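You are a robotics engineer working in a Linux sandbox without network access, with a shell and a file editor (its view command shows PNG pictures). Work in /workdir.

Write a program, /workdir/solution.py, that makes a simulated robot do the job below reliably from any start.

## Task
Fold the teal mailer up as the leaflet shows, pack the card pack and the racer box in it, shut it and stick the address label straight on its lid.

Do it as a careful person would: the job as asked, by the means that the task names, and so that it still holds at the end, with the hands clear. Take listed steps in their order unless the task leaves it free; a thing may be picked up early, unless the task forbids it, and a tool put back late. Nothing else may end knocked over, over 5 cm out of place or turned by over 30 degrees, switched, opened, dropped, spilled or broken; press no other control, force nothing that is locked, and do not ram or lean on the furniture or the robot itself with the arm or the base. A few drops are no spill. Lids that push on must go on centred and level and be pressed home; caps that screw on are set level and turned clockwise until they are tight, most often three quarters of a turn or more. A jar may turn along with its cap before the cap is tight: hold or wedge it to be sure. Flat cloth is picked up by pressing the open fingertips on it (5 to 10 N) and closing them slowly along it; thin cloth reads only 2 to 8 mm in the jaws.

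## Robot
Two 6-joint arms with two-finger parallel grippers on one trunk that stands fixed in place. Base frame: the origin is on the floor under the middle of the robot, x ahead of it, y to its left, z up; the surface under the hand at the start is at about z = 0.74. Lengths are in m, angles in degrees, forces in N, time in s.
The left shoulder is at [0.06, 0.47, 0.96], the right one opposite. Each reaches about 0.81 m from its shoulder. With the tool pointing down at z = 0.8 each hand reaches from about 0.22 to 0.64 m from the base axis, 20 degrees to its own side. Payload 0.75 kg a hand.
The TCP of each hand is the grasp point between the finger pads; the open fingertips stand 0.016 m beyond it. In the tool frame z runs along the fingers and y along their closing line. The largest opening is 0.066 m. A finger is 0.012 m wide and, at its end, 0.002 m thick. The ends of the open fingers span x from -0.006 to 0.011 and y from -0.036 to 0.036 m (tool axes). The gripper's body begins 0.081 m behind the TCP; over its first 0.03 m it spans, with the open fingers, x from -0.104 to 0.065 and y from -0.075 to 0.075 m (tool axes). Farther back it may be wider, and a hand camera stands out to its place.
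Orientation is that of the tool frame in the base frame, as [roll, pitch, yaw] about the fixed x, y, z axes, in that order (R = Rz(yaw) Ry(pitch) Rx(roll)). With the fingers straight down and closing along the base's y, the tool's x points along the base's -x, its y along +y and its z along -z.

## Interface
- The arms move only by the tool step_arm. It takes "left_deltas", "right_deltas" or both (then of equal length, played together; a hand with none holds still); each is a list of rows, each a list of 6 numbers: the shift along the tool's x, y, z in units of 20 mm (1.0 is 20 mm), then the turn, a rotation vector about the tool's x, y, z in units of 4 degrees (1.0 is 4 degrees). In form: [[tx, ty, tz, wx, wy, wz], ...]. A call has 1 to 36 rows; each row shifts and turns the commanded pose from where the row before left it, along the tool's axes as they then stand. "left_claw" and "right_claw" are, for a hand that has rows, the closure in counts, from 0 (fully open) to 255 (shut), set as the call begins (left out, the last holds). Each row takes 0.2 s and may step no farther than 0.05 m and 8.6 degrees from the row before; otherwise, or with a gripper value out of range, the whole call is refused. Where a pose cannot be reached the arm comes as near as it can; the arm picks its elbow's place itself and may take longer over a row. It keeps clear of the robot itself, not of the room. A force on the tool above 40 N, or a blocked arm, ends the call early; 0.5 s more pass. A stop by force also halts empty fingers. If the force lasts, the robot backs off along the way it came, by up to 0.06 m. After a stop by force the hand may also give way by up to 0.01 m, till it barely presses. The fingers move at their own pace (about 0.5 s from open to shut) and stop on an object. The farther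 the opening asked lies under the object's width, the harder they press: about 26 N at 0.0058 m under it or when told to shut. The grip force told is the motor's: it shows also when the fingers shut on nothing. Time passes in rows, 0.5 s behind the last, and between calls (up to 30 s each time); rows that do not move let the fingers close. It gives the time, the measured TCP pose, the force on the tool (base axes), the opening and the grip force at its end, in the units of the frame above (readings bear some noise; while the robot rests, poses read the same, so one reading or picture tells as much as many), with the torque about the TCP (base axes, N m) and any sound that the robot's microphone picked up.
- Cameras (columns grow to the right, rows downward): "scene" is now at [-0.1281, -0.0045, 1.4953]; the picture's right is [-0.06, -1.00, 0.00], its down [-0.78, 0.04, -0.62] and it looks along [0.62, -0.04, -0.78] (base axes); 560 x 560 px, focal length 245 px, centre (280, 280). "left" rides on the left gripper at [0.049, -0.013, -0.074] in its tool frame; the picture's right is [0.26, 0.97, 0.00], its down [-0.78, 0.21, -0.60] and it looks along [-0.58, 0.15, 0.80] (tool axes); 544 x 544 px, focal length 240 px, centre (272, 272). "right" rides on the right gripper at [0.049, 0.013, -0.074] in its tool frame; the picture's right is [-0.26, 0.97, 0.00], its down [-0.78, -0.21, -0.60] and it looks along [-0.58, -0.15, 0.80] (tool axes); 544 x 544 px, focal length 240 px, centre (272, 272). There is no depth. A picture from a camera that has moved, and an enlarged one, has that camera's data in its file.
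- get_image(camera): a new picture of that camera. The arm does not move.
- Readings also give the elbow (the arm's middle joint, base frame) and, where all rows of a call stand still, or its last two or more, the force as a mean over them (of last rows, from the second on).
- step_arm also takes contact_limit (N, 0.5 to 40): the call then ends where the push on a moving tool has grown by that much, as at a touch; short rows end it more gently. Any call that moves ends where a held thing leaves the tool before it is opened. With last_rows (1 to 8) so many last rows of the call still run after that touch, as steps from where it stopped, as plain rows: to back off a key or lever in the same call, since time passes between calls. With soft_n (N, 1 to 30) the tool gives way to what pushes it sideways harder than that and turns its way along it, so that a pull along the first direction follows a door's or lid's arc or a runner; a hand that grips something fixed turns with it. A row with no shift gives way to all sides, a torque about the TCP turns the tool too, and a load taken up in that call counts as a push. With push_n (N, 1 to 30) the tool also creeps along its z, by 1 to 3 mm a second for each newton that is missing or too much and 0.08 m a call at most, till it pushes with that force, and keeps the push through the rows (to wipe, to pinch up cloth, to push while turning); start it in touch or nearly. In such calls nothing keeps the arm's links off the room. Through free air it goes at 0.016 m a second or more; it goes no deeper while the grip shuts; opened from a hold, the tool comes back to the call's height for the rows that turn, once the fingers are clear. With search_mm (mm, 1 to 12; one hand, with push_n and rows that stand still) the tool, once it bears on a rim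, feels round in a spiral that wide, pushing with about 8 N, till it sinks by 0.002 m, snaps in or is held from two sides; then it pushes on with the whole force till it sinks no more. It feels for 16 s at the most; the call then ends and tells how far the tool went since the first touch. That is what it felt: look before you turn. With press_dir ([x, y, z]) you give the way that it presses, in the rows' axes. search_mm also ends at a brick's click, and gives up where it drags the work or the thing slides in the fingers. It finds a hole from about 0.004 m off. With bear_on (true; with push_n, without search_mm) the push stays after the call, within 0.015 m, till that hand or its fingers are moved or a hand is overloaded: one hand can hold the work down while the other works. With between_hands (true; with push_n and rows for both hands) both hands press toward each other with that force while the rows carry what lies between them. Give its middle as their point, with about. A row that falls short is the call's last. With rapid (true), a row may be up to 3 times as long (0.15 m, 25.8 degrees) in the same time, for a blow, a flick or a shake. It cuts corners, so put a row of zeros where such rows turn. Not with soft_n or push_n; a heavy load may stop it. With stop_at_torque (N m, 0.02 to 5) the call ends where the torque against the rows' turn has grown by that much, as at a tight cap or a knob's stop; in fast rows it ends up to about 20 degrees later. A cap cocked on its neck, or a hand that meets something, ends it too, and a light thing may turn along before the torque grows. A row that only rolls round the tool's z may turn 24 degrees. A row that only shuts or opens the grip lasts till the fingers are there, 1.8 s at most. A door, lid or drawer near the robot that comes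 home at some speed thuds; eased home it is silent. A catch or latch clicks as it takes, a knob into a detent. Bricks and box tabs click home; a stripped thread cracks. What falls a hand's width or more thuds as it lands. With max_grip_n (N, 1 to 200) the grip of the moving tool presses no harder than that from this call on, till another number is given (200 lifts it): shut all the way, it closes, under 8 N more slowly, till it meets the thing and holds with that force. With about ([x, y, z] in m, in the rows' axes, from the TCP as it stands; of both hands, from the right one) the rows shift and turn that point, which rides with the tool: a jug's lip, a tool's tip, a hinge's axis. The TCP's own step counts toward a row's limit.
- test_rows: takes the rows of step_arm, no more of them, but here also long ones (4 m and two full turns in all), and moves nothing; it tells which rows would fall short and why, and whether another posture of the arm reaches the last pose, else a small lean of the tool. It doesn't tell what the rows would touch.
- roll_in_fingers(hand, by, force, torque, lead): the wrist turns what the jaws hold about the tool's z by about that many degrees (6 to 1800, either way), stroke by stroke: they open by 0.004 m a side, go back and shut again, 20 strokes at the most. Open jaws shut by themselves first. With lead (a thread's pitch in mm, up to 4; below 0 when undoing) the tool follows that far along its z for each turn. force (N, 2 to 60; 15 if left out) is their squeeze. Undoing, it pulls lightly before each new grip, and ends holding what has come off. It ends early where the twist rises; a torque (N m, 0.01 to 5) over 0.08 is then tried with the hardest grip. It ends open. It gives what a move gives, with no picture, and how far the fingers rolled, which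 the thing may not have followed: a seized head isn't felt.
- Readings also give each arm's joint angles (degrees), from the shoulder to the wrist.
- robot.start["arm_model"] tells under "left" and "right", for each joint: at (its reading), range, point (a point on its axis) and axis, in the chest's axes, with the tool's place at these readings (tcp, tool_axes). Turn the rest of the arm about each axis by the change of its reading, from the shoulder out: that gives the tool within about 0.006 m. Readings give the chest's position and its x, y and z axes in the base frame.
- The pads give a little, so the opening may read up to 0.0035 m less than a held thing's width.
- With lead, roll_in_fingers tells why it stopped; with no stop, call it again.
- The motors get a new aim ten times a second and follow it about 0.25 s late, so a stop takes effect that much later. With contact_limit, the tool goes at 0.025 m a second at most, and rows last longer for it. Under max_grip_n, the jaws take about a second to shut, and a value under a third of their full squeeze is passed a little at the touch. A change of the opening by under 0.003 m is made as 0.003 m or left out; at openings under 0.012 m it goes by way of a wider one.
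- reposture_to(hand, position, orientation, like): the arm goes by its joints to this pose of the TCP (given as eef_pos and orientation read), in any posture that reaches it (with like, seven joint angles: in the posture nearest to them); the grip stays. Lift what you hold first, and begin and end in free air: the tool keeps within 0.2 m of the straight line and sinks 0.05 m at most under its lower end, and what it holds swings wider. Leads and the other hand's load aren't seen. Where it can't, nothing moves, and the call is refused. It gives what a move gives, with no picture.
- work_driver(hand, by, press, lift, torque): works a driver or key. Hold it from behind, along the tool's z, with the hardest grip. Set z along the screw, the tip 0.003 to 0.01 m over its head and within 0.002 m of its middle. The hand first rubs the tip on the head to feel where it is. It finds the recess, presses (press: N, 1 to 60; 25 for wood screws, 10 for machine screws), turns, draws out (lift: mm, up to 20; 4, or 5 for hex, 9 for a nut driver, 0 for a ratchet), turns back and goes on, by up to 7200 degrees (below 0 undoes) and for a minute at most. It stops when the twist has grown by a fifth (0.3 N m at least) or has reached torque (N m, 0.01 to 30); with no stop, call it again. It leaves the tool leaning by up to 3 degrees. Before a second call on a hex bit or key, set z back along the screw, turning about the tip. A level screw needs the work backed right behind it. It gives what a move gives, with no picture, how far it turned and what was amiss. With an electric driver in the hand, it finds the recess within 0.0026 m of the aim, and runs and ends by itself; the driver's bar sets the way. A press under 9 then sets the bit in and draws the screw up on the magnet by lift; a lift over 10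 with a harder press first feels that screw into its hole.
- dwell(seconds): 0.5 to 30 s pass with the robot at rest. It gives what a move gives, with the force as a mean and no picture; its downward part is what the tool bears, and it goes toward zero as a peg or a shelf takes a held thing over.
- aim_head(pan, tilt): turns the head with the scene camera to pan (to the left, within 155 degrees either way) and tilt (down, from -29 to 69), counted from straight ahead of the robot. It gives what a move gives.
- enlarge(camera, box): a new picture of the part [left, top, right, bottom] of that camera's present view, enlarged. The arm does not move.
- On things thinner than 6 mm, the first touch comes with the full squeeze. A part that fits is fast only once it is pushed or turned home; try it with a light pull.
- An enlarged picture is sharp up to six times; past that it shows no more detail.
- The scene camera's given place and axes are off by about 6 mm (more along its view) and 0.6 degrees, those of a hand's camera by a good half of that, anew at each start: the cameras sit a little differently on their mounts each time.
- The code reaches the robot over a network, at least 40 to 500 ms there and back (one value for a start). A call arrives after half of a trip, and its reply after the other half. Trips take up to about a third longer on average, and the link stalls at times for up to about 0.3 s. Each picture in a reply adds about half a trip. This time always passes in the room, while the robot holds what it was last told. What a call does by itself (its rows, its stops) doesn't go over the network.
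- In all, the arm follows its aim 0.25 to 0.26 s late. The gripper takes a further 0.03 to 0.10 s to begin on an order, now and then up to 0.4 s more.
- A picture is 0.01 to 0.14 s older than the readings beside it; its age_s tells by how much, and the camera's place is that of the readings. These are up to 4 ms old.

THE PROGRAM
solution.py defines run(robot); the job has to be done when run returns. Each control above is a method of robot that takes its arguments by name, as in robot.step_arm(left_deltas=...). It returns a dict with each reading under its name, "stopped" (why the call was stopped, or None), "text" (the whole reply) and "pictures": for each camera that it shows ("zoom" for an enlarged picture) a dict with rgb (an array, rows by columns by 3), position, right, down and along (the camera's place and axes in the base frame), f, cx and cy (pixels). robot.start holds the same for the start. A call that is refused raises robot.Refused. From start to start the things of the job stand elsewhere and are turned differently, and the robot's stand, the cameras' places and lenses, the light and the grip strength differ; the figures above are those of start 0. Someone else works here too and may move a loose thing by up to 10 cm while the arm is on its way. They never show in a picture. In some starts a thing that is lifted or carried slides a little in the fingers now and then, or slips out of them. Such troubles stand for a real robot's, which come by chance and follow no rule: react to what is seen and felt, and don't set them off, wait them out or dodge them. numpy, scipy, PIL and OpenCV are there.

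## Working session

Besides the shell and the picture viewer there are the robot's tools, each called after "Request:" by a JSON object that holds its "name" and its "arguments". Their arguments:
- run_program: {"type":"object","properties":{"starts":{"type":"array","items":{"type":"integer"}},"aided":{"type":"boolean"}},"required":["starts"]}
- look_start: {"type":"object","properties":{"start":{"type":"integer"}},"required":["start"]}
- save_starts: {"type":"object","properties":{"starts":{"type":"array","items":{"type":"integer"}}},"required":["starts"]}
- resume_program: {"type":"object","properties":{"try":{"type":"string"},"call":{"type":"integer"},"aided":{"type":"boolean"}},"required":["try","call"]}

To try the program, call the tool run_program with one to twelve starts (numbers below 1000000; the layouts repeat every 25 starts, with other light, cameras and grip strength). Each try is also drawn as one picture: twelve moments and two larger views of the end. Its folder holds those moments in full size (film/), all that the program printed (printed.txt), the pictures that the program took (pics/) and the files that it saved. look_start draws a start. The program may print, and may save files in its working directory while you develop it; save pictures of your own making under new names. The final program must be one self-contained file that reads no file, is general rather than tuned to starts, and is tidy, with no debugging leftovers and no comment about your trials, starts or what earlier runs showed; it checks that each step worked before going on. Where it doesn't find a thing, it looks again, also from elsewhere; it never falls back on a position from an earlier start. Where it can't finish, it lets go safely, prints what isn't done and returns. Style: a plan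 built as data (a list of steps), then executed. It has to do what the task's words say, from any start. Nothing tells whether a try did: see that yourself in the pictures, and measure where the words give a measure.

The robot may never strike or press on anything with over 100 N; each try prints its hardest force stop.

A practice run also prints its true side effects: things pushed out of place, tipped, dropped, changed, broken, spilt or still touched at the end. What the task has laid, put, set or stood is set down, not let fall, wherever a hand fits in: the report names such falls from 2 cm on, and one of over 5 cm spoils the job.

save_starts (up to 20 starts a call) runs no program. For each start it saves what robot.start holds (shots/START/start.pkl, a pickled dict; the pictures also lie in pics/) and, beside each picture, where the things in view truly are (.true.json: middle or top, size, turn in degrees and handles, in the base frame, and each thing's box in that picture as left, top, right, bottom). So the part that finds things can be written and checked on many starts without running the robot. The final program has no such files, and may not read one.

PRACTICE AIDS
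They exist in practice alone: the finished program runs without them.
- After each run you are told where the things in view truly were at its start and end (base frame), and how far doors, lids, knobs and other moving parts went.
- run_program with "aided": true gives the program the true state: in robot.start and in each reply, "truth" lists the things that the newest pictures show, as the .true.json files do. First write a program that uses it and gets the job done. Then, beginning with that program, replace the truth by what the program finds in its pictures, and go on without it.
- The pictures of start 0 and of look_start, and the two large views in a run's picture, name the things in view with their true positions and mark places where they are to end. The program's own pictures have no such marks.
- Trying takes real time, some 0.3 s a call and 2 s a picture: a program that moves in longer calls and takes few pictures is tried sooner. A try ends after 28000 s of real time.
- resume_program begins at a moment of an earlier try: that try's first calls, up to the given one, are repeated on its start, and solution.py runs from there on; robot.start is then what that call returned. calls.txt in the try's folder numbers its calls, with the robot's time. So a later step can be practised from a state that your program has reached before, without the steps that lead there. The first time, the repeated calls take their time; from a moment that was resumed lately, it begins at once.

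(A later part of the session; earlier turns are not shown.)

```bash
cd /workdir; cat src/s4_job.py
```

```text
# ---------------------------------------------------------------- the job

END = {'back': 1, 'front': -1}
GAZES = ((20, 60), (-20, 60), (0, 55))


def park_pose(hand):
    side = SIDE[hand]
    return pose(attitude(0, 25 * side, 180 * side), (370, 290 * side, TABLE + 220))


def finger(axes, place, outward, width=OPEN):
    """Pose of a hand whose finger on the outward side ends at this place."""
    return pose(axes, place) @ shift(0, -np.sign(axes[:, 1] @ outward) * width / 2, 0)


def on_panel(mailer, panel, point, bearing, rise, camera):
    """Pose of a hand with its fingertips on both sides of a point of a panel.

    Seen on the flat blank, the hand lies towards this bearing and rises from the card by this angle, with its
    camera to the left (1) or the right (-1) of the bearing.
    """
    frame = mailer.frames()[list(PANELS).index(panel)]
    return frame @ pose(turn(EZ, bearing) @ turn(EY, -rise) @ np.column_stack([camera * EY, -camera * EZ, -EX]), point)


def raised(tip, height):
    return shift(z=height) @ tip


def at_level(tip, level):
    return raised(tip, TABLE + level - tip[2, 3])


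def drawn_back(tip, distance):
    return tip @ shift(z=-distance)


def grounded(tip, level, width=0.0):
    """This pose, lifted or lowered till the lowest corner of its fingertips is at this level over the table."""
    low = tip[2, 3] - 5.2 * abs(tip[2, 0]) - (width / 2 + 1) * abs(tip[2, 1])
    return raised(tip, TABLE + level - low)


def through(keys, steps=3):
    """Rows of numbers that lead evenly through the given rows, the first one left out."""
    keys = np.array(keys, float)
    return [a + (b - a) * share for a, b in zip(keys, keys[1:]) for share in np.linspace(0, 1, steps + 1)[1:]]


class Job:
    """What is known of the scene, and the moves that many steps share."""

    def __init__(self, robot):
        self.rig = Rig(robot)
        self.mailer, self.goods, self.label, self.grasp = None, {}, None, None
        self.places, self.obstacles = {}, []
        self.clicks = dict.fromkeys(HANDS, 0)
        self.finished = set()

    def pictures(self, point, span):
        return [self.rig.close_up(point, span), *map(self.rig.picture, HANDS)]

    def elsewhere(self, search):
        """Run a search, and while it finds nothing run it again with the head turned another way."""
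        for pan, tilt in GAZES:
            try:
                return search()
            except Setback:
                self.rig.call('aim_head', pan=pan, tilt=tilt)
                self.rig.picture('scene')
        return search()

    def look(self, folds):
        """See the mailer anew, with the hands parked. folds tells how its creases should have changed."""
        def search():
            pictures, best, most = self.pictures(carry(self.mailer.frame, (20, 0, 60)), 560), None, 0.45
            for far, angles in itertools.product((False, True), (folds, {})):
                guess = self.mailer.changed(angles=angles)
                seen = track(rove(guess, pictures) if far else guess, pictures, folds)
                note('  quality', far, round(quality(seen, pictures), 2))  # dev
                if quality(seen, pictures) > most:
                    best, most = seen, quality(seen, pictures)
                if most > 0.62:
                    break
            self.seen(pictures, best)  # dev
            if best is None:
                raise Setback('the mailer is not in view')
            return best

        self.mailer = self.elsewhere(search)

    def check(self):
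        """Make sure, just before a hand touches it, that the mailer is still in its place."""
        pictures = [self.rig.close_up(carry(self.mailer.frame, (20, 0, 30)), 560)]
        seen = refine(climb(self.mailer, pictures), pictures, [])
        distance, angle = gap(seen.frame, self.mailer.frame)
        note('  check', round(distance, 1), round(angle, 1), round(agreement(seen, pictures)), round(agreement(self.mailer, pictures)))  # dev
        if (distance > 6 or angle > 3) and agreement(seen, pictures) > agreement(self.mailer, pictures):
            raise Moved('the mailer has been moved')

    def find(self, name):
        """Search the board and then the mailer's surroundings for one of the goods."""
        def search():
            last = self.goods[name].middle if name in self.goods else vec(400, self.places['packing'][1] + 380, TABLE)
            for point, span in ((last, 420), (vec(400, 250, TABLE), 900)):
                try:
                    return find_goods(name, self.pictures(point, span), self.mailer)
                except Setback as setback:
                    failure = setback
            raise failure

        self.goods[name] = self.elsewhere(search)
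        self.seen_thing(name, self.goods[name])  # dev
        return self.goods[name]

    def axes(self, lean_x, lean_y, camera):
        """Tool axes given in the mailer's frame."""
        return self.mailer.frame[:3, :3] @ attitude(lean_x, lean_y, camera)

    def approach(self, hand, tip, back, width):
        self.rig.travel({hand: drawn_back(tip, back)}, {hand: width})
        self.check()

    def recover(self):
        """After a setback: ease off, let go of the card, back away and park."""
        for hand in sorted(HANDS, key=lambda hand: self.rig.arm[hand].synced):
            arm = self.rig.arm[hand]
            if self.grasp is None and arm.asked + 1 < arm.width:
                self.rig.grip(hand, min(arm.width + 25, OPEN), max_grip_n=200)
            for way in (drawn_back(raised(arm.tip, 5), 80), raised(arm.tip, 80), shift(30, 30 * SIDE[hand], 80) @ arm.tip):
                try:
                    if gap(arm.tip, park_pose(hand))[0] > 60:
                        self.rig.move({hand: way}, stride=15)
                    self.park(hand)
                    break
                except Setback as setback:
                    print(setback)

    def park(self, *hands):
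        for hand in hands:
            arm = self.rig.arm[hand]
            if arm.flipped or not arm.synced:
                self.rig.move({hand: pose(arm.goal[:3, :3], park_pose(hand)[:3, 3])}, stride=35)
                self.rig.anchor(hand, park_pose(hand))
        self.rig.travel({hand: park_pose(hand) for hand in hands})

    def leave(self, *hands, back=130):
        """Lift the hands off what they touch, draw them back and park them."""
        lifted = {hand: raised(self.rig.arm[hand].goal, 8) for hand in hands}
        self.rig.move({hand: [tip, drawn_back(tip, back), pose(tip[:3, :3], between(drawn_back(tip, back), park_pose(hand), 0.6)[:3, 3])]
                       for hand, tip in lifted.items()})
        self.park(*hands)

    def press(self, hand, tip, newtons, width=0.0):
        """Set the fingertips down from just above and press."""
        self.rig.move({hand: raised(tip, 5)}, free=True, width={hand: width})
        self.rig.settle(hand)
        self.rig.move({hand: tip}, stride=3, force={hand: -newtons * EZ})

    def hold_down(self, hand, point, axes, width=0.0):
        """Pin the card to the table at this point of the mailer's frame."""
        tip = grounded(pose(axes, carry(self.mailer.frame, (*point, 0))), CARD, width)
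        self.approach(hand, tip, 130, width)
        self.rig.move({hand: drawn_back(tip, 30)}, free=True)
        self.press(hand, tip, 10, width)

    def pry(self, hand, creases, panel, point, outward, camera, tops, lean=0.0, above=60):
        """Raise a flap that lies on the table: press a finger against its edge and lift, a little more each time.

        The flap springs back to a little above the table, so the next bite gets under it. The hand ends there.
        """
        rig, flat = self.rig, self.mailer.changed(angles=dict.fromkeys(creases, 0))
        way = flat.frame[:3, :3] @ outward
        axes = self.axes(*(6 * outward[:2] + (lean, 0)), camera)

        def at(angle, beyond=0.0):
            spot = flat.changed(angles=dict.fromkeys(creases, angle / len(creases))).spot(panel, point + beyond * outward)
            return raised(finger(axes, spot, way), -0.5 + 5.2 * abs(axes[2, 0]))

        rig.travel({hand: raised(at(0, 5), above)}, {hand: OPEN})
        rig.move({hand: raised(at(0, 5), 6)}, free=True)
        rig.settle(hand)
        rig.move({hand: at(0, 5)}, stride=4, force={hand: -2.5 * EZ})
        for top in tops:
            rig.move({hand: at(0)}, stride=3, force={hand: -5 * way - 2.5 * EZ}, rest=2)
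            rig.move({hand: [at(top * share) for share in (0.33, 0.67, 1)]}, stride=6, force={hand: -5 * way})
            self.say(hand, panel, way)  # dev
            rig.move({hand: [at(0.8 * top, 7), at(0.4 * top, 7), raised(at(0, 5), 3), at(0, 5)]}, stride=10)
            self.say(hand, panel, way)  # dev

    def sweep(self, hand, panel, creases, keys, outward, width=OPEN, **options):
        """Lead a fingertip along with a folding panel.

        Each key holds the angles of the creases, the fingertip's place on the flat blank and the hand's attitude.
        """
        way = []
        for key in through(keys[:1] + keys)[2:]:
            spot = self.mailer.changed(angles=dict(zip(creases, key))).spot(panel, key[-6:-3])
            way.append(finger(self.axes(*key[-3:]), spot, self.mailer.frame[:3, :3] @ outward, width))
        self.rig.move({hand: way}, width={hand: width}, **{'stride': 12} | options)
        self.say(hand, panel, self.mailer.frame[:3, :3] @ outward)  # dev


# ---------------------------------------------------------------- moving the mailer about

EDGES = [(f'{hand} {panel}', vec(x, y * side, 0), vec(out_x, out_y * side, 0)) for hand, side in SIDE.items()
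         for panel, x, y, out_x, out_y in (('inner wall', 52, 205, 1, 0), ('inner wall', -52, 205, -1, 0),
                                           ('wing', 190, 138.2, 0, 1), ('front ear', -85, 142.5, 0, 1))]
SHARES = np.linspace(0, 1, 7)


def drags(job, target):
    """Ways to slide the mailer straight with the fingertips pressed on its floor, which hardly lets it turn."""
    start = job.mailer
    for hand, part in itertools.product(HANDS, (1, 0.5)):
        grip = pose(attitude(0, 0, 180), (30, 0, CARD))
        if start.angles['back wall'] > 30:
            lean = np.interp(start.angles['back wall'], (65, 88), (-10, -28))
            grip = pose(attitude(lean, 0, 180), (-22, 15 * SIDE[hand], CARD + 5.2 * sin(-lean)))
        stages = [start.changed(share * part * (target - start.place) * (1, 1, 0)) for share in SHARES]
        yield hand, stages, [mailer.frame @ grip for mailer in stages], OPEN, 6


def pushes(job, target):
    """Ways to turn the mailer with a fingertip on the table against one of its edges."""
    start, angle = job.mailer, np.clip(target[2] - job.mailer.place[2], -25, 25)
    middle, spread = (45 * EX, 140) if start.angles['back wall'] < 30 else (15 * EX, 115)
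    for (panel, point, outward), hand in itertools.product(EDGES, HANDS):
        lever = np.cross(outward, point - middle)[2]
        if lever * angle <= 0 or start.spot(panel, point)[2] > TABLE + 6:
            continue
        pivot = middle + np.cross(outward, EZ) * spread ** 2 / lever
        frames = [start.frame @ about(pivot, EZ, share * angle) for share in SHARES]
        spots = [carry(start.frame, point + 12 * outward)] + [carry(frame, point + 4 * outward) for frame in frames]
        axes = attitude(15 * (min(spot[0] for spot in spots) < 275), 15 * SIDE[hand], 180)
        if all(spot[0] > 235 and cv2.pointPolygonTest(outline, spot[:2], True) < -margin
               for spot in spots for outline, margin in job.obstacles):
            yield (hand, [Mailer(*frame[:2, 3], yaw_of(frame), start.angles) for frame in frames],
                   [grounded(pose(axes, spot), 0) for spot in spots], 0, 1.5)


def best_shove(job, target):
    """The drag or push within reach that brings the mailer nearest to a place without running it into something."""
    def cost(shove):
        hand, stages, way = shove[:3]
        miss = stages[-1].place - target
        overlap = max(sum(cv2.intersectConvexConvex(outline_of(corners), outline)[0] for corners in mailer.footprint()
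                          for outline, _ in job.obstacles) for mailer in stages[1:])
        return norm(miss[:2]) + 8 * max(abs(miss[2]) - 1.5, 0) + overlap / 20 - SIDE[hand] * way[0][1, 3] / 1000

    for shove in sorted([*drags(job, target), *pushes(job, target)], key=cost):
        hand, _, way = shove[:3]
        if job.rig.arm[hand].reaches(drawn_back(way[0], 110), *way, shift(15, -15 * SIDE[hand]) @ way[-1]):
            return shove
    raise Setback('the mailer is out of reach')


def slide(job, target):
    """Take the mailer towards a place: by shoves while its front wall lies flat, then by a wall."""
    rig = job.rig
    if job.mailer.angles['front wall'] > 60:
        hand = 'left' if job.mailer.place[1] + target[1] > -20 else 'right'
        hold_box(job, hand, target, packed=job.mailer.angles['tuck flap'] > 30)
        return let_go(job, hand)
    hand, stages, way, width, newtons = best_shove(job, target)
    note('  shove', hand, width, way[0][:3, 3].round(), stages[-1].place.round())  # dev
    job.approach(hand, way[0], 110, width)
    job.press(hand, way[0], newtons, width)
    job.mailer = stages[-1]
    rig.move({hand: way[1:]}, stride=8, force={hand: -newtons * EZ})
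    behind = np.clip((way[-1] - rig.arm[hand].tip)[:2, 3], -15, 15)
    rig.move({hand: shift(*behind) @ way[-1]}, stride=4, force={hand: -newtons * EZ})
    note('  behind', behind, (way[-1] - rig.arm[hand].tip)[:3, 3])  # dev
    rig.move({hand: way[-1] if width else between(way[-1], way[-2], 8 / max(gap(way[-1], way[-2])[0], 0.1))})
    job.leave(hand, back=110)


# ---------------------------------------------------------------- folding

def raise_handle(job, end):
    """Stand the left ear of a wall up, to serve as a handle."""
    ear, x = f'left {end} ear', 92 * END[end]
    if end == 'back':
        job.hold_down('right', (-15, 30), job.axes(0, -30, -90))
    else:
        job.hold_down('right', (-25, -22), job.axes(-13, -28, 95))
    job.pry('left', [ear], ear, vec(x, 142.5, 0), EY, 180, (22, 40))
    job.sweep('left', ear, [ear], [(angle, x, reach, under, 0, lean, 180) for angle, reach, under, lean in (
        (0, 138, 1, 6), (20, 136, -12, 6), (40, 136, -8, 10), (70, 134, -1, 20), (112, 134, -1, 18))], EY, rest=2)
    job.sweep('left', ear, [ear], [(90, x, 138, -1, 0, 22, 180), (60, x, 160, -8, 0, 25, 180)], EY, stride=18)
    job.leave('left', 'right', back=100)


def crease_wall(job, end, angle, seconds):
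    """Pinch the left ear of a wall and fold the wall well over by it. The ear is bent so that the hand clears the table."""
    rig, wall, ear, way = job.rig, f'{end} wall', f'left {end} ear', END[end]

    def bent(angle):
        bend = np.interp(angle, (0, 20, 35, 45, 60, 75, 110, 130, 145, 165), (45, 40, 29, 22, 11, 0, -3, -14, -30, -48))
        return job.mailer.changed(angles={wall: angle, ear: bend})
< truncated lines 304-417 >
... it leans away from the lid."""
    return np.interp(lean, (0, 15, 28, 38, 47), (-33, -30, -18, -5, 0)), side * lean, 180 * side


def push_side(job, hand, width, *keys, **options):
    """Each key: three crease angles, the inner fingertip's reach along and gap to the inner wall, the hand's lean."""
    side, creases = SIDE[hand], [f'{hand} {part}' for part in SIDE_PARTS]
    keys = [(*angles, 4, side * (165 + reach), -under, *side_attitude(lean, side)) for *angles, reach, under, lean in keys]
    job.sweep(hand, creases[2], creases, keys, -side * EY, width, **options)


def lift_side(job, hand):
    """Tilt the box till the side flap is clear of the table, get under the flap and push it up."""
    rig, side, holder = job.rig, SIDE[hand], OTHER[hand]
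    hold_box(job, holder)
    right_back_wall(job, hand)
    level = box_grip(job.mailer, holder)
    tilted = raised(about(level[:3, 3], job.mailer.frame[:3, 0], 7 * side) @ level, 16)

    def under(y, z, lean):
        return pose(job.axes(*side_attitude(lean, side)), carry(job.mailer.frame, (4, y * side, z)))

    rig.move({hand: under(250, 110, 42)}, free=True)
    rig.move({holder: tilted}, stride=8, free=True)
    job.say(hand, 'floor', EZ)  # dev
    rig.move({hand: [under(243, 22, 41), under(216, 20, 41)]}, stride=15, free=True)
    job.say(hand, 'floor', EZ)  # dev
    rig.move({hand: under(203, 42, 50), holder: level}, stride=6)
    rig.move({holder: level}, force={holder: -12 * EZ})
    job.say(hand, 'floor', EZ)  # dev
    push_side(job, hand, 0, (12, 18, 8, 47, 3, 50), (30, 20, 12, 45, 3, 52), (60, 22, 16, 44, 3, 50))


def roll_side(job, hand):
    """Push the side flap over with the inner finger, and close the fingers on the doubled wall."""
    rig, side = job.rig, SIDE[hand]
    inward = -side * job.mailer.frame[:3, 1]
    rig.move({hand: shift(*(-OPEN / 2 * cos(50) * inward - OPEN / 2 * sin(50) * EZ)) @ rig.arm[hand].goal})
    rig.grip(hand, OPEN)
    follow_box(job, OTHER[hand])
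    push_side(job, hand, OPEN, (60, 22, 16, 44, 3, 50), (86, 22, 16, 44, 1, 42), (86, 42, 24, 44, 0, 32),
              (86, 62, 34, 44, 0, 24), stride=7)
    follow_box(job, OTHER[hand])
    push_side(job, hand, 56, (86, 62, 34, 44, 0, 24), (88, 76, 46, 44, 0, 17), stride=6)
    push_side(job, hand, 44, (88, 76, 46, 44, 0, 17), (90, 82, 58, 44, 0, 11), stride=6)

    for width, lean in ((30, 8), (18, 3)):
        rig.move({hand: astride(job, hand, width, lean, 30)}, stride=4, width={hand: width}, force={hand: inward}, rest=2)
        job.say(hand, 'floor', side * EY)  # dev
    squeeze_side(job, hand)
    let_go(job, OTHER[hand])


def astride(job, hand, width, lean, level):
    """Pose of a hand over a side wall, with its outer finger against the wall."""
    side = SIDE[hand]
    return pose(job.axes(*side_attitude(lean, side)), carry(job.mailer.frame, (4, side * (94.7 - width / 2), level)))


def squeeze_side(job, hand):
    """Slide down the doubled wall with a light grip, which takes the tabs to their slots and draws them in."""
    rig = job.rig
    rig.move({hand: astride(job, hand, 10, 0, 34)}, stride=4, width={hand: 0}, rest=6, max_grip_n=7)
    job.say(hand, 'floor', SIDE[hand] * EY)  # dev
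    rig.move({hand: astride(job, hand, 10, 0, 16)}, stride=3, force={hand: -12 * EZ}, rest=3)
    job.say(hand, 'floor', SIDE[hand] * EY)  # dev
    rig.move({hand: astride(job, hand, 20, 0, 22)}, width={hand: 26}, max_grip_n=200)
    job.say(hand, 'floor', SIDE[hand] * EY)  # dev
    rig.move({hand: astride(job, hand, 36, 0, 32)}, width={hand: OPEN})
    job.leave(hand)


def wall_top(job, hand, lean=36):
    """Pose of the closed fingers on top of a side wall, leaning out of the lid's way."""
    side = SIDE[hand]
    return pose(job.axes(-14, lean * side, 180 * side), carry(job.mailer.frame, (0, 89 * side, 69.5)))


def fold_side(job, hand):
    job.finished.discard(f'{hand} tabs')
    before = job.rig.clicks
    lift_side(job, hand)
    roll_side(job, hand)
    job.clicks[hand] = job.rig.clicks - before


def lock_side(job, hand):
    """Squeeze a side wall again unless both its tabs have clicked into the floor, and press it down."""
    rig, before = job.rig, job.rig.clicks
    if job.clicks[hand] < 2:
        hold_box(job, OTHER[hand])
        rig.travel({hand: drawn_back(astride(job, hand, 36, 0, 32), 90)}, {hand: 40})
        rig.move({hand: astride(job, hand, 36, 0, 32)}, stride=12, free=True)
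        squeeze_side(job, hand)
        let_go(job, OTHER[hand])
    tip = wall_top(job, hand)
    job.approach(hand, tip, 60, 0)
    job.press(hand, tip, 6)
    rig.move({hand: tip}, force={hand: -14 * EZ}, rest=3)
    job.say(hand, 'floor', EZ)  # dev
    job.leave(hand, back=60)
    job.clicks[hand] += rig.clicks - before
    if job.clicks[hand] >= 2:
        job.finished.add(f'{hand} tabs')


# ---------------------------------------------------------------- packing and shutting

BERTHS = {'card pack': -24, 'racer box': 34}


def goods_grip(thing):
    """Pose, in a thing's own frame, of a hand that holds it by its long sides."""
    return pose(attitude(-9, 0, 0), (0, 0, thing.size[2] - 11))


def pick_up(job, name, home):
    """Take one of the goods with the left hand, the way round that is nearer to how it will be set down."""
    rig, arm, thing = job.rig, job.rig.arm['left'], job.find(name)
    hold = goods_grip(thing)
    frames = [frame for frame in (thing.frame, thing.frame @ pose(turn(EZ, 180)))
              if arm.reaches(at_level(frame @ hold, 130), frame @ hold)] or [thing.frame]
    thing.frame = min(frames, key=lambda frame: np.abs(arm.joints_for(frame @ hold) - arm.joints_for(home @ hold)).max())
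    opening = min(thing.size[1] + (12 if job.mailer.holds(thing.middle) else 30), OPEN)
    rig.travel({'left': at_level(thing.frame @ hold, 130)}, {'left': opening})
    for height in (70, 30):
        rig.move({'left': raised(thing.frame @ hold, height)}, free=True)
        rig.settle('left')
        seen, match = fit_block(thing, [Stencil(rig.picture('left'), name, job.mailer)], ON_THE_FLAT, 2)
        job.seen_thing(name, seen, match, gap(seen.frame, thing.frame))  # dev
        if match < 0.3 or gap(seen.frame, thing.frame)[0] > 15:
            raise Moved(f'the {name} has been moved')
        thing = seen
    rig.move({'left': [raised(thing.frame @ hold, 20), thing.frame @ hold]}, stride=8, free=True)
    rig.grip('left', 0, rest=7, max_grip_n=12)
    job.say('left', 'floor', EZ)  # dev
    if abs(arm.width - thing.size[1]) > 7:
        raise Setback(f'the {name} is not in the fingers')
    return thing


def set_down(job, tip, width):
    rig = job.rig
    rig.move({'left': raised(tip, 5)}, stride=12, carrying=True, free=True)
    rig.settle('left')
    rig.move({'left': tip}, stride=3, force={'left': -2 * EZ}, rest=2)
    job.say('left', 'floor', EZ)  # dev
    rig.grip('left', width + 6, max_grip_n=200)
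    rig.move({'left': [raised(tip, 30), at_level(tip, 130)]}, stride=15, free=True)


def pack(job, name):
    """Carry a thing low to the box, over its side wall, and set it down lengthwise towards the lid."""
    rig, arm = job.rig, job.rig.arm['left']
    home = job.mailer.frame @ shift(3, BERTHS[name], CARD)
    thing = pick_up(job, name, home)
    hold = goods_grip(thing)
    taken, gate = thing.frame @ hold, job.mailer.frame @ shift(-10, 200, 40) @ hold
    try:
        rig.move({'left': raised(taken, 30)}, stride=12, carrying=True, free=True)
        if not job.mailer.holds(thing.middle):
            rig.travel({'left': gate}, stride=25, carrying=True)
            rig.move({'left': [shift(*-50 * home[:3, 1]) @ at_level(gate, 95), at_level(shift(*-13 * home[:3, 0]) @ home @ hold, 95)]},
                     carrying=True, free=True)
        job.check()
        held, match = fit_block(Block(arm.tip @ inv(hold), thing.size), [Stencil(rig.picture('left'), name)], np.eye(6)[[0, 2, 4]], 3)
        job.seen_thing(name, held, match, carry(inv(arm.tip @ inv(hold)), held.frame[:3, 3]), gap(held.frame, arm.tip @ inv(hold)))  # dev
        hold = inv(held.frame) @ arm.tip
        rig.move({'left': raised(home @ hold, arm.tip[2, 3] - (home @ hold)[2, 3])}, stride=10, carrying=True, free=True)
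        set_down(job, home @ hold, thing.size[1])
    except Setback:
        if abs(arm.width - thing.size[1]) < 7 and arm.asked < 1:
            rig.move({'left': at_level(arm.tip, 100)}, stride=12)
            rig.travel({'left': at_level(taken, 100)})
            set_down(job, taken, thing.size[1])
        raise
    job.goods[name] = Block(home, thing.size)
    rig.move({'left': at_level(gate, 150)}, free=True)
    job.park('left')


def is_packed(job, attempts, name):
    """Whether a thing lies on the floor of the box in its own half, clear of where the lid's flaps go in."""
    if name not in job.goods:
        return False
    x, y, z = carry(inv(job.mailer.frame), job.find(name).corners()).T
    return z.min() < 8 and np.abs(x).max() < 60 and np.abs(y).max() < 76 and abs(y.mean() - BERTHS[name]) < 8 + 3 * attempts


def crease_tuck(job, angle, seconds):
    """Pinch the tuck flap from the side and fold it well over."""
    rig, now = job.rig, job.mailer.angles['tuck flap']

    def grip(angle):
        return on_panel(job.mailer.changed(angles={'tuck flap': angle}), 'tuck flap', (267, 58, CARD / 2), 70, 0, -1)

    hold_box(job, 'right', packed=True)
    rig.travel({'left': drawn_back(grip(now), 90)}, {'left': 44})
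    rig.move({'left': grip(now)}, stride=15, free=True)
    rig.grip('left', 0)
    rig.move({'left': list(map(grip, np.linspace(now, angle, 16)[1:]))}, stride=10)
    rig.call('dwell', seconds=seconds)
    job.say('left', 'tuck flap', EZ)  # dev
    rig.move({'left': list(map(grip, np.linspace(angle, angle - 55, 7)[1:]))}, stride=15)
    rig.grip('left', 30)
    job.leave('left', back=90)
    let_go(job, 'right')


def start_wing(job, hand):
    """Pinch a wing and turn it forwards. A mere push would only shut the lid."""
    rig, side, wing = job.rig, SIDE[hand], f'{hand} wing'
    now = job.mailer.angles[wing]

    def grip(angle):
        tip = on_panel(job.mailer.changed(angles={wing: angle}), wing, (178, 125 * side, CARD / 2), 35 * side, 0, side)
        return about(tip[:3, 3], EZ, -0.12 * angle * side) @ tip

    rig.travel({hand: drawn_back(grip(now), 80)}, {hand: 44})
    rig.move({hand: grip(now)}, stride=15, free=True)
    rig.grip(hand, 0)
    rig.move({hand: list(map(grip, np.linspace(now, 95, 12)[1:]))}, stride=10, rest=8)
    job.say(hand, wing, EZ)  # dev
    rig.move({hand: list(map(grip, np.linspace(95, 45, 6)[1:]))}, stride=15)
    rig.grip(hand, 36)
    rig.move({hand: drawn_back(grip(45), 70)}, free=True)
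    job.say(hand, wing, EZ)  # dev
    job.mailer = job.mailer.changed(angles={wing: 45})


def crease_wing(job, hand, opening):
    """Wipe a wing over with one finger while the other passes behind the lid, and squeeze the two together."""
    rig, side, wing = job.rig, SIDE[hand], f'{hand} wing'
    axes, ahead, now = job.axes(0, 68 * side, 90 * side), -job.mailer.frame[:3, 0], job.mailer.angles[wing]

    def wiping(angle, under=1.0):
        return finger(axes, job.mailer.changed(angles={wing: angle}).spot(wing, (174, 124 * side, -under)), ahead)

    def around(level):
        return pose(axes, job.mailer.spot('lid', (174, 30 * side, level)))

    rig.travel({hand: drawn_back(wiping(now, 16), 60)}, {hand: OPEN})
    rig.move({hand: wiping(now, 16)}, stride=15, free=True)
    rig.move({hand: [*map(wiping, np.linspace(now, 130, 7)), around(6)]}, stride=8,
             force={hand: -4 * side * job.mailer.frame[:3, 1]})
    rig.move({hand: around(opening / 2)}, width={hand: opening}, rest=15)
    job.say(hand, wing, ahead)  # dev
    for width in (40, 54, OPEN):
        rig.move({hand: around(width / 2 + 2)}, width={hand: width}, stride=6)
    rig.move({hand: drawn_back(around(OPEN / 2 + 2), 120)}, stride=15, free=True)
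    job.say(hand, wing, ahead)  # dev
    job.mailer = job.mailer.changed(angles={wing: 92})


def fold_wing(job, hand):
    hold_box(job, OTHER[hand], packed=True)
    if job.mailer.angles[f'{hand} wing'] < 40:
        start_wing(job, hand)
    crease_wing(job, hand, 25)
    job.park(hand)
    let_go(job, OTHER[hand])


def shut_lid(job):
    """With one finger on the lid and one on the tuck flap, lead the flap in behind the front wall. Then press the lid home."""
    rig = job.rig

    def axes(lean):
        return job.mailer.frame[:3, :3] @ turn(EY, lean) @ attitude(0, 17, 90)

    def astride(angle):
        folded, slant = job.mailer.changed(angles={'lid': angle, 'tuck flap': 113}), np.interp(angle, (0, 68), (8, 42))
        reach = 38 * cos(slant) / sin(113)
        front = folded.spot('tuck flap', (231.4 + reach, 25, 0))
        rear = folded.spot('lid', (231.4 - 38 * sin(slant) + reach * cos(113), 25, 0))
        return pose(axes(slant - angle), (front + rear) / 2)

    def behind(angle, lean, width):
        spot = job.mailer.changed(angles={'lid': angle}).spot('lid', (196, 25, 0))
        return finger(axes(lean), spot, job.mailer.frame[:3, 0], width)

    def on_tuck(angle, above=0.0):
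        spot = job.mailer.changed(angles={'tuck flap': angle}).spot('tuck flap', (273.5, 25, -above))
        return finger(axes(8 - lid), spot, -job.mailer.frame[:3, 0], 54)

    lid, tuck = job.mailer.angles['lid'], job.mailer.angles['tuck flap']
    rig.travel({'right': drawn_back(wall_top(job, 'right'), 60), 'left': raised(on_tuck(tuck), 40)}, {'right': 0, 'left': 54})
    job.check()
    job.press('right', wall_top(job, 'right'), 10)
    rig.move({'left': raised(on_tuck(tuck), 5)}, free=True)
    rig.settle('left')
    rig.move({'left': list(map(on_tuck, np.linspace(tuck, 110, 7)))}, stride=6, force={'left': -6 * EZ}, rest=2)
    rig.insist('left', -6 * EZ, 18)
    job.say('left', 'floor', EZ)  # dev
    rig.move({'left': astride(lid)}, width={'left': 41}, force={'left': -6 * EZ}, rest=3)
    job.say('left', 'floor', EZ)  # dev
    rig.move({'left': list(map(astride, np.linspace(lid, 50, 10)[1:]))}, stride=7, force={'left': -4 * EZ}, rest=2)
    push = rig.insist('left', -4 * EZ, 14)
    job.say('left', 'floor', EZ)  # dev
    rig.move({'left': list(map(astride, np.linspace(50, 68, 5)[1:]))}, stride=5, force={'left': push}, rest=2)
    rig.insist('left', push, 14)
    job.say('left', 'floor', EZ)  # dev
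    rig.move({'left': behind(69, -12, 44)}, width={'left': 47}, stride=5, force={'left': -6 * EZ})
    job.say('left', 'floor', EZ)  # dev
    rig.move({'left': [behind(angle, 8, 47) for angle in (72, 78, 84, 90)]}, stride=5, force={'left': -8 * EZ})
    job.say('left', 'floor', EZ)  # dev
    rig.move({'left': behind(90, 8, 47)}, force={'left': -12 * EZ})
    rig.call('dwell', seconds=20)
    job.say('left', 'floor', EZ)  # dev
    rig.move({'left': behind(90, 8, 47)})
    rig.move({'left': behind(78, 8, 47)}, stride=2)
    job.say('left', 'floor', EZ)  # dev
    job.leave('left', 'right', back=80)
```

```bash
cd /workdir/src; sed -n 300,420p s4_job.py
```

```text
    def bent(angle):
        bend = np.interp(angle, (0, 20, 35, 45, 60, 75, 110, 130, 145, 165), (45, 40, 29, 22, 11, 0, -3, -14, -30, -48))
        return job.mailer.changed(angles={wall: angle, ear: bend})

    def grip(angle, back=0.0):
        point = (way * (102 + back * (0.3 + 0.5 * sin(angle))), 109 + back, CARD / 2)
        return on_panel(bent(angle), ear, point, 90 - 18 * way, 0, way)

    def thumb(angle):
        return pose(job.axes(8 if end == 'back' else -34, -10, -180), bent(angle).spot(wall, (way * 112, -25, -2)))

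    now, after = job.mailer.angles[wall], np.clip(angle - 65, 60, 100)
    aside = shift(*(job.mailer.spot(ear, (way * 102, 125, 0)) - bent(now).spot(ear, (way * 102, 125, 0))))
    rig.anchor('left', grip(now, 120), True)
    job.check()
    rig.move({'left': aside @ grip(now, 50)}, width={'left': 44}, free=True)
    rig.move({'left': aside @ grip(now)}, stride=15, free=True)
    job.say('left', ear, EZ)  # dev
    rig.move({'left': grip(now)}, width={'left': 0}, rest=4)
    rig.move({'left': [grip(between) for between in np.linspace(now, min(angle, 135), 16)[1:]]}, stride=10)
    if angle > 135:
        rig.travel({'right': drawn_back(thumb(135), 90)}, {'right': 0})
        rig.move({'right': thumb(128)}, free=True)
        down = np.linspace(135, angle, 6)
        rig.move({'left': list(map(grip, down)), 'right': list(map(thumb, down))}, stride=6, force={'right': -5 * EZ})
        for newtons in range(7, 20, 2):
            note('thumb', newtons, (rig.arm['right'].tip - thumb(angle))[:3, 3], )  # dev
            if (rig.arm['right'].tip - thumb(angle))[2, 3] < 1:
                break
            rig.move({'right': thumb(angle)}, force={'right': -newtons * EZ})
    rig.call('dwell', seconds=seconds)
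    job.say('right', wall, EZ)  # dev
    if angle > 135:
        rig.move({'left': list(map(grip, down[::-1])), 'right': list(map(thumb, down[::-1]))}, stride=10)
        job.leave('right', back=90)
    rig.move({'left': [grip(between) for between in np.linspace(min(angle, 135), after, 6)[1:]]}, stride=15)
    rig.grip('left', 40)
    rig.move({'left': [grip(after, 50), raised(grip(after, 100), 60)]})
    job.park('left')


def box_grip(mailer, hand, packed=False):
    """Pose of a hand that pinches the front wall: or a side wall of the packed box, clear of the lid's flaps."""
    side = SIDE[hand]
    if packed:
        return mailer.frame @ pose(attitude(-29, 0, 0), (-22, 89.8 * side, 50))
    return mailer.frame @ pose(attitude(0, 22 * side, -90 * side), (-56.5, 48 * side, 39))


def hold_box(job, hand, place=None, packed=False):
    """Pinch the front wall, slide the box to this place, and press it on the table."""
    rig, tip = job.rig, box_grip(job.mailer, hand, packed)
    job.approach(hand, tip, 90, 40)
    rig.move({hand: tip}, stride=15, free=True)
    rig.settle(hand)
    rig.grip(hand, 0)
    if place is not None:
        way = [job.mailer.changed(share * (place - job.mailer.place)) for share in np.linspace(0, 1, 6)]
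        rig.move({hand: [raised(box_grip(mailer, hand, packed), 2) for mailer in way]}, stride=12, free=True)
        rig.settle(hand)
        job.mailer = way[-1]
    rig.move({hand: box_grip(job.mailer, hand, packed)}, force={hand: -12 * EZ * (place is None)})


def follow_box(job, hand):
    """A pinched box is where the hand that holds it has been pushed to."""
    offset = (job.rig.arm[hand].tip - box_grip(job.mailer, hand))[:2, 3]
    job.mailer = job.mailer.changed((*offset, 0))
    note('follow', offset, job.mailer.place)  # dev


def let_go(job, hand):
    job.rig.move({hand: job.rig.arm[hand].goal})
    job.rig.grip(hand, 40)
    job.leave(hand, back=80)


def push_flap(job, hand, flap, point, leans, camera, top, rest):
    """Fold an upright flap over with the closed fingers on this point of it. The hand leans as given at 0 and 150 degrees."""
    side, now = SIDE[hand], job.mailer.angles[flap]

    def key(angle, under=4.0):
        lean = [np.interp(angle, (0, 150), row) for row in np.transpose(leans)]
        return angle, point[0], point[1] * side, -under, lean[0], lean[1] * side, camera * side

    start = pose(job.axes(*key(now)[-3:]), job.mailer.spot(flap, key(now, 18)[1:4]))
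    job.rig.travel({hand: drawn_back(start, 70)}, {hand: 0})
    job.sweep(hand, flap, [flap], [key(now, 18), *map(key, np.linspace(now, top, 6))], EY, 0, rest=rest)
    job.sweep(hand, flap, [flap], [key(top), key(100), key(85, 10)], EY, 0, stride=18)
    job.rig.move({hand: drawn_back(job.rig.arm[hand].goal, 80)}, free=True)
    job.mailer = job.mailer.changed(angles={flap: 90})


def fold_ears(job, hand):
    """Push the ears on one side in. The push is low, so that it hardly tilts the walls."""
    hold_box(job, OTHER[hand])
    for end, leans, camera in (('front', ((-6, 38), (5, 46)), 205), ('back', ((8, 49), (-24, 55)), 190)):
        if job.mailer.angles[f'{hand} {end} ear'] < 76:
            push_flap(job, hand, f'{hand} {end} ear', (73 * END[end], 132), leans, camera, 153, 10)
    job.park(hand)
    let_go(job, OTHER[hand])


def right_back_wall(job, hand):
    """Tip the back wall inwards by a wing, till its ears stand on the floor."""
    side = SIDE[hand]
    axes = job.axes(10, 45 * side, 180 * side)
    behind = pose(axes, job.mailer.spot(f'{hand} wing', (190, 112 * side, -18)))
    job.rig.travel({hand: drawn_back(behind, 70)}, {hand: 0})
    job.rig.move({hand: [behind, pose(axes, carry(job.mailer.frame, (46, 112 * side, 135)))]}, stride=12, rest=4)
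    job.say(hand, 'floor', EZ)  # dev
    job.rig.move({hand: [behind, drawn_back(behind, 70)]}, stride=12)
    job.say(hand, 'floor', EZ)  # dev


def side_attitude(lean, side):
    """Leans and camera bearing of a hand at a side wall. The steeper it stands, the more it leans away from the lid."""
    return np.interp(lean, (0, 15, 28, 38, 47), (-33, -30, -18, -5, 0)), side * lean, 180 * side
```

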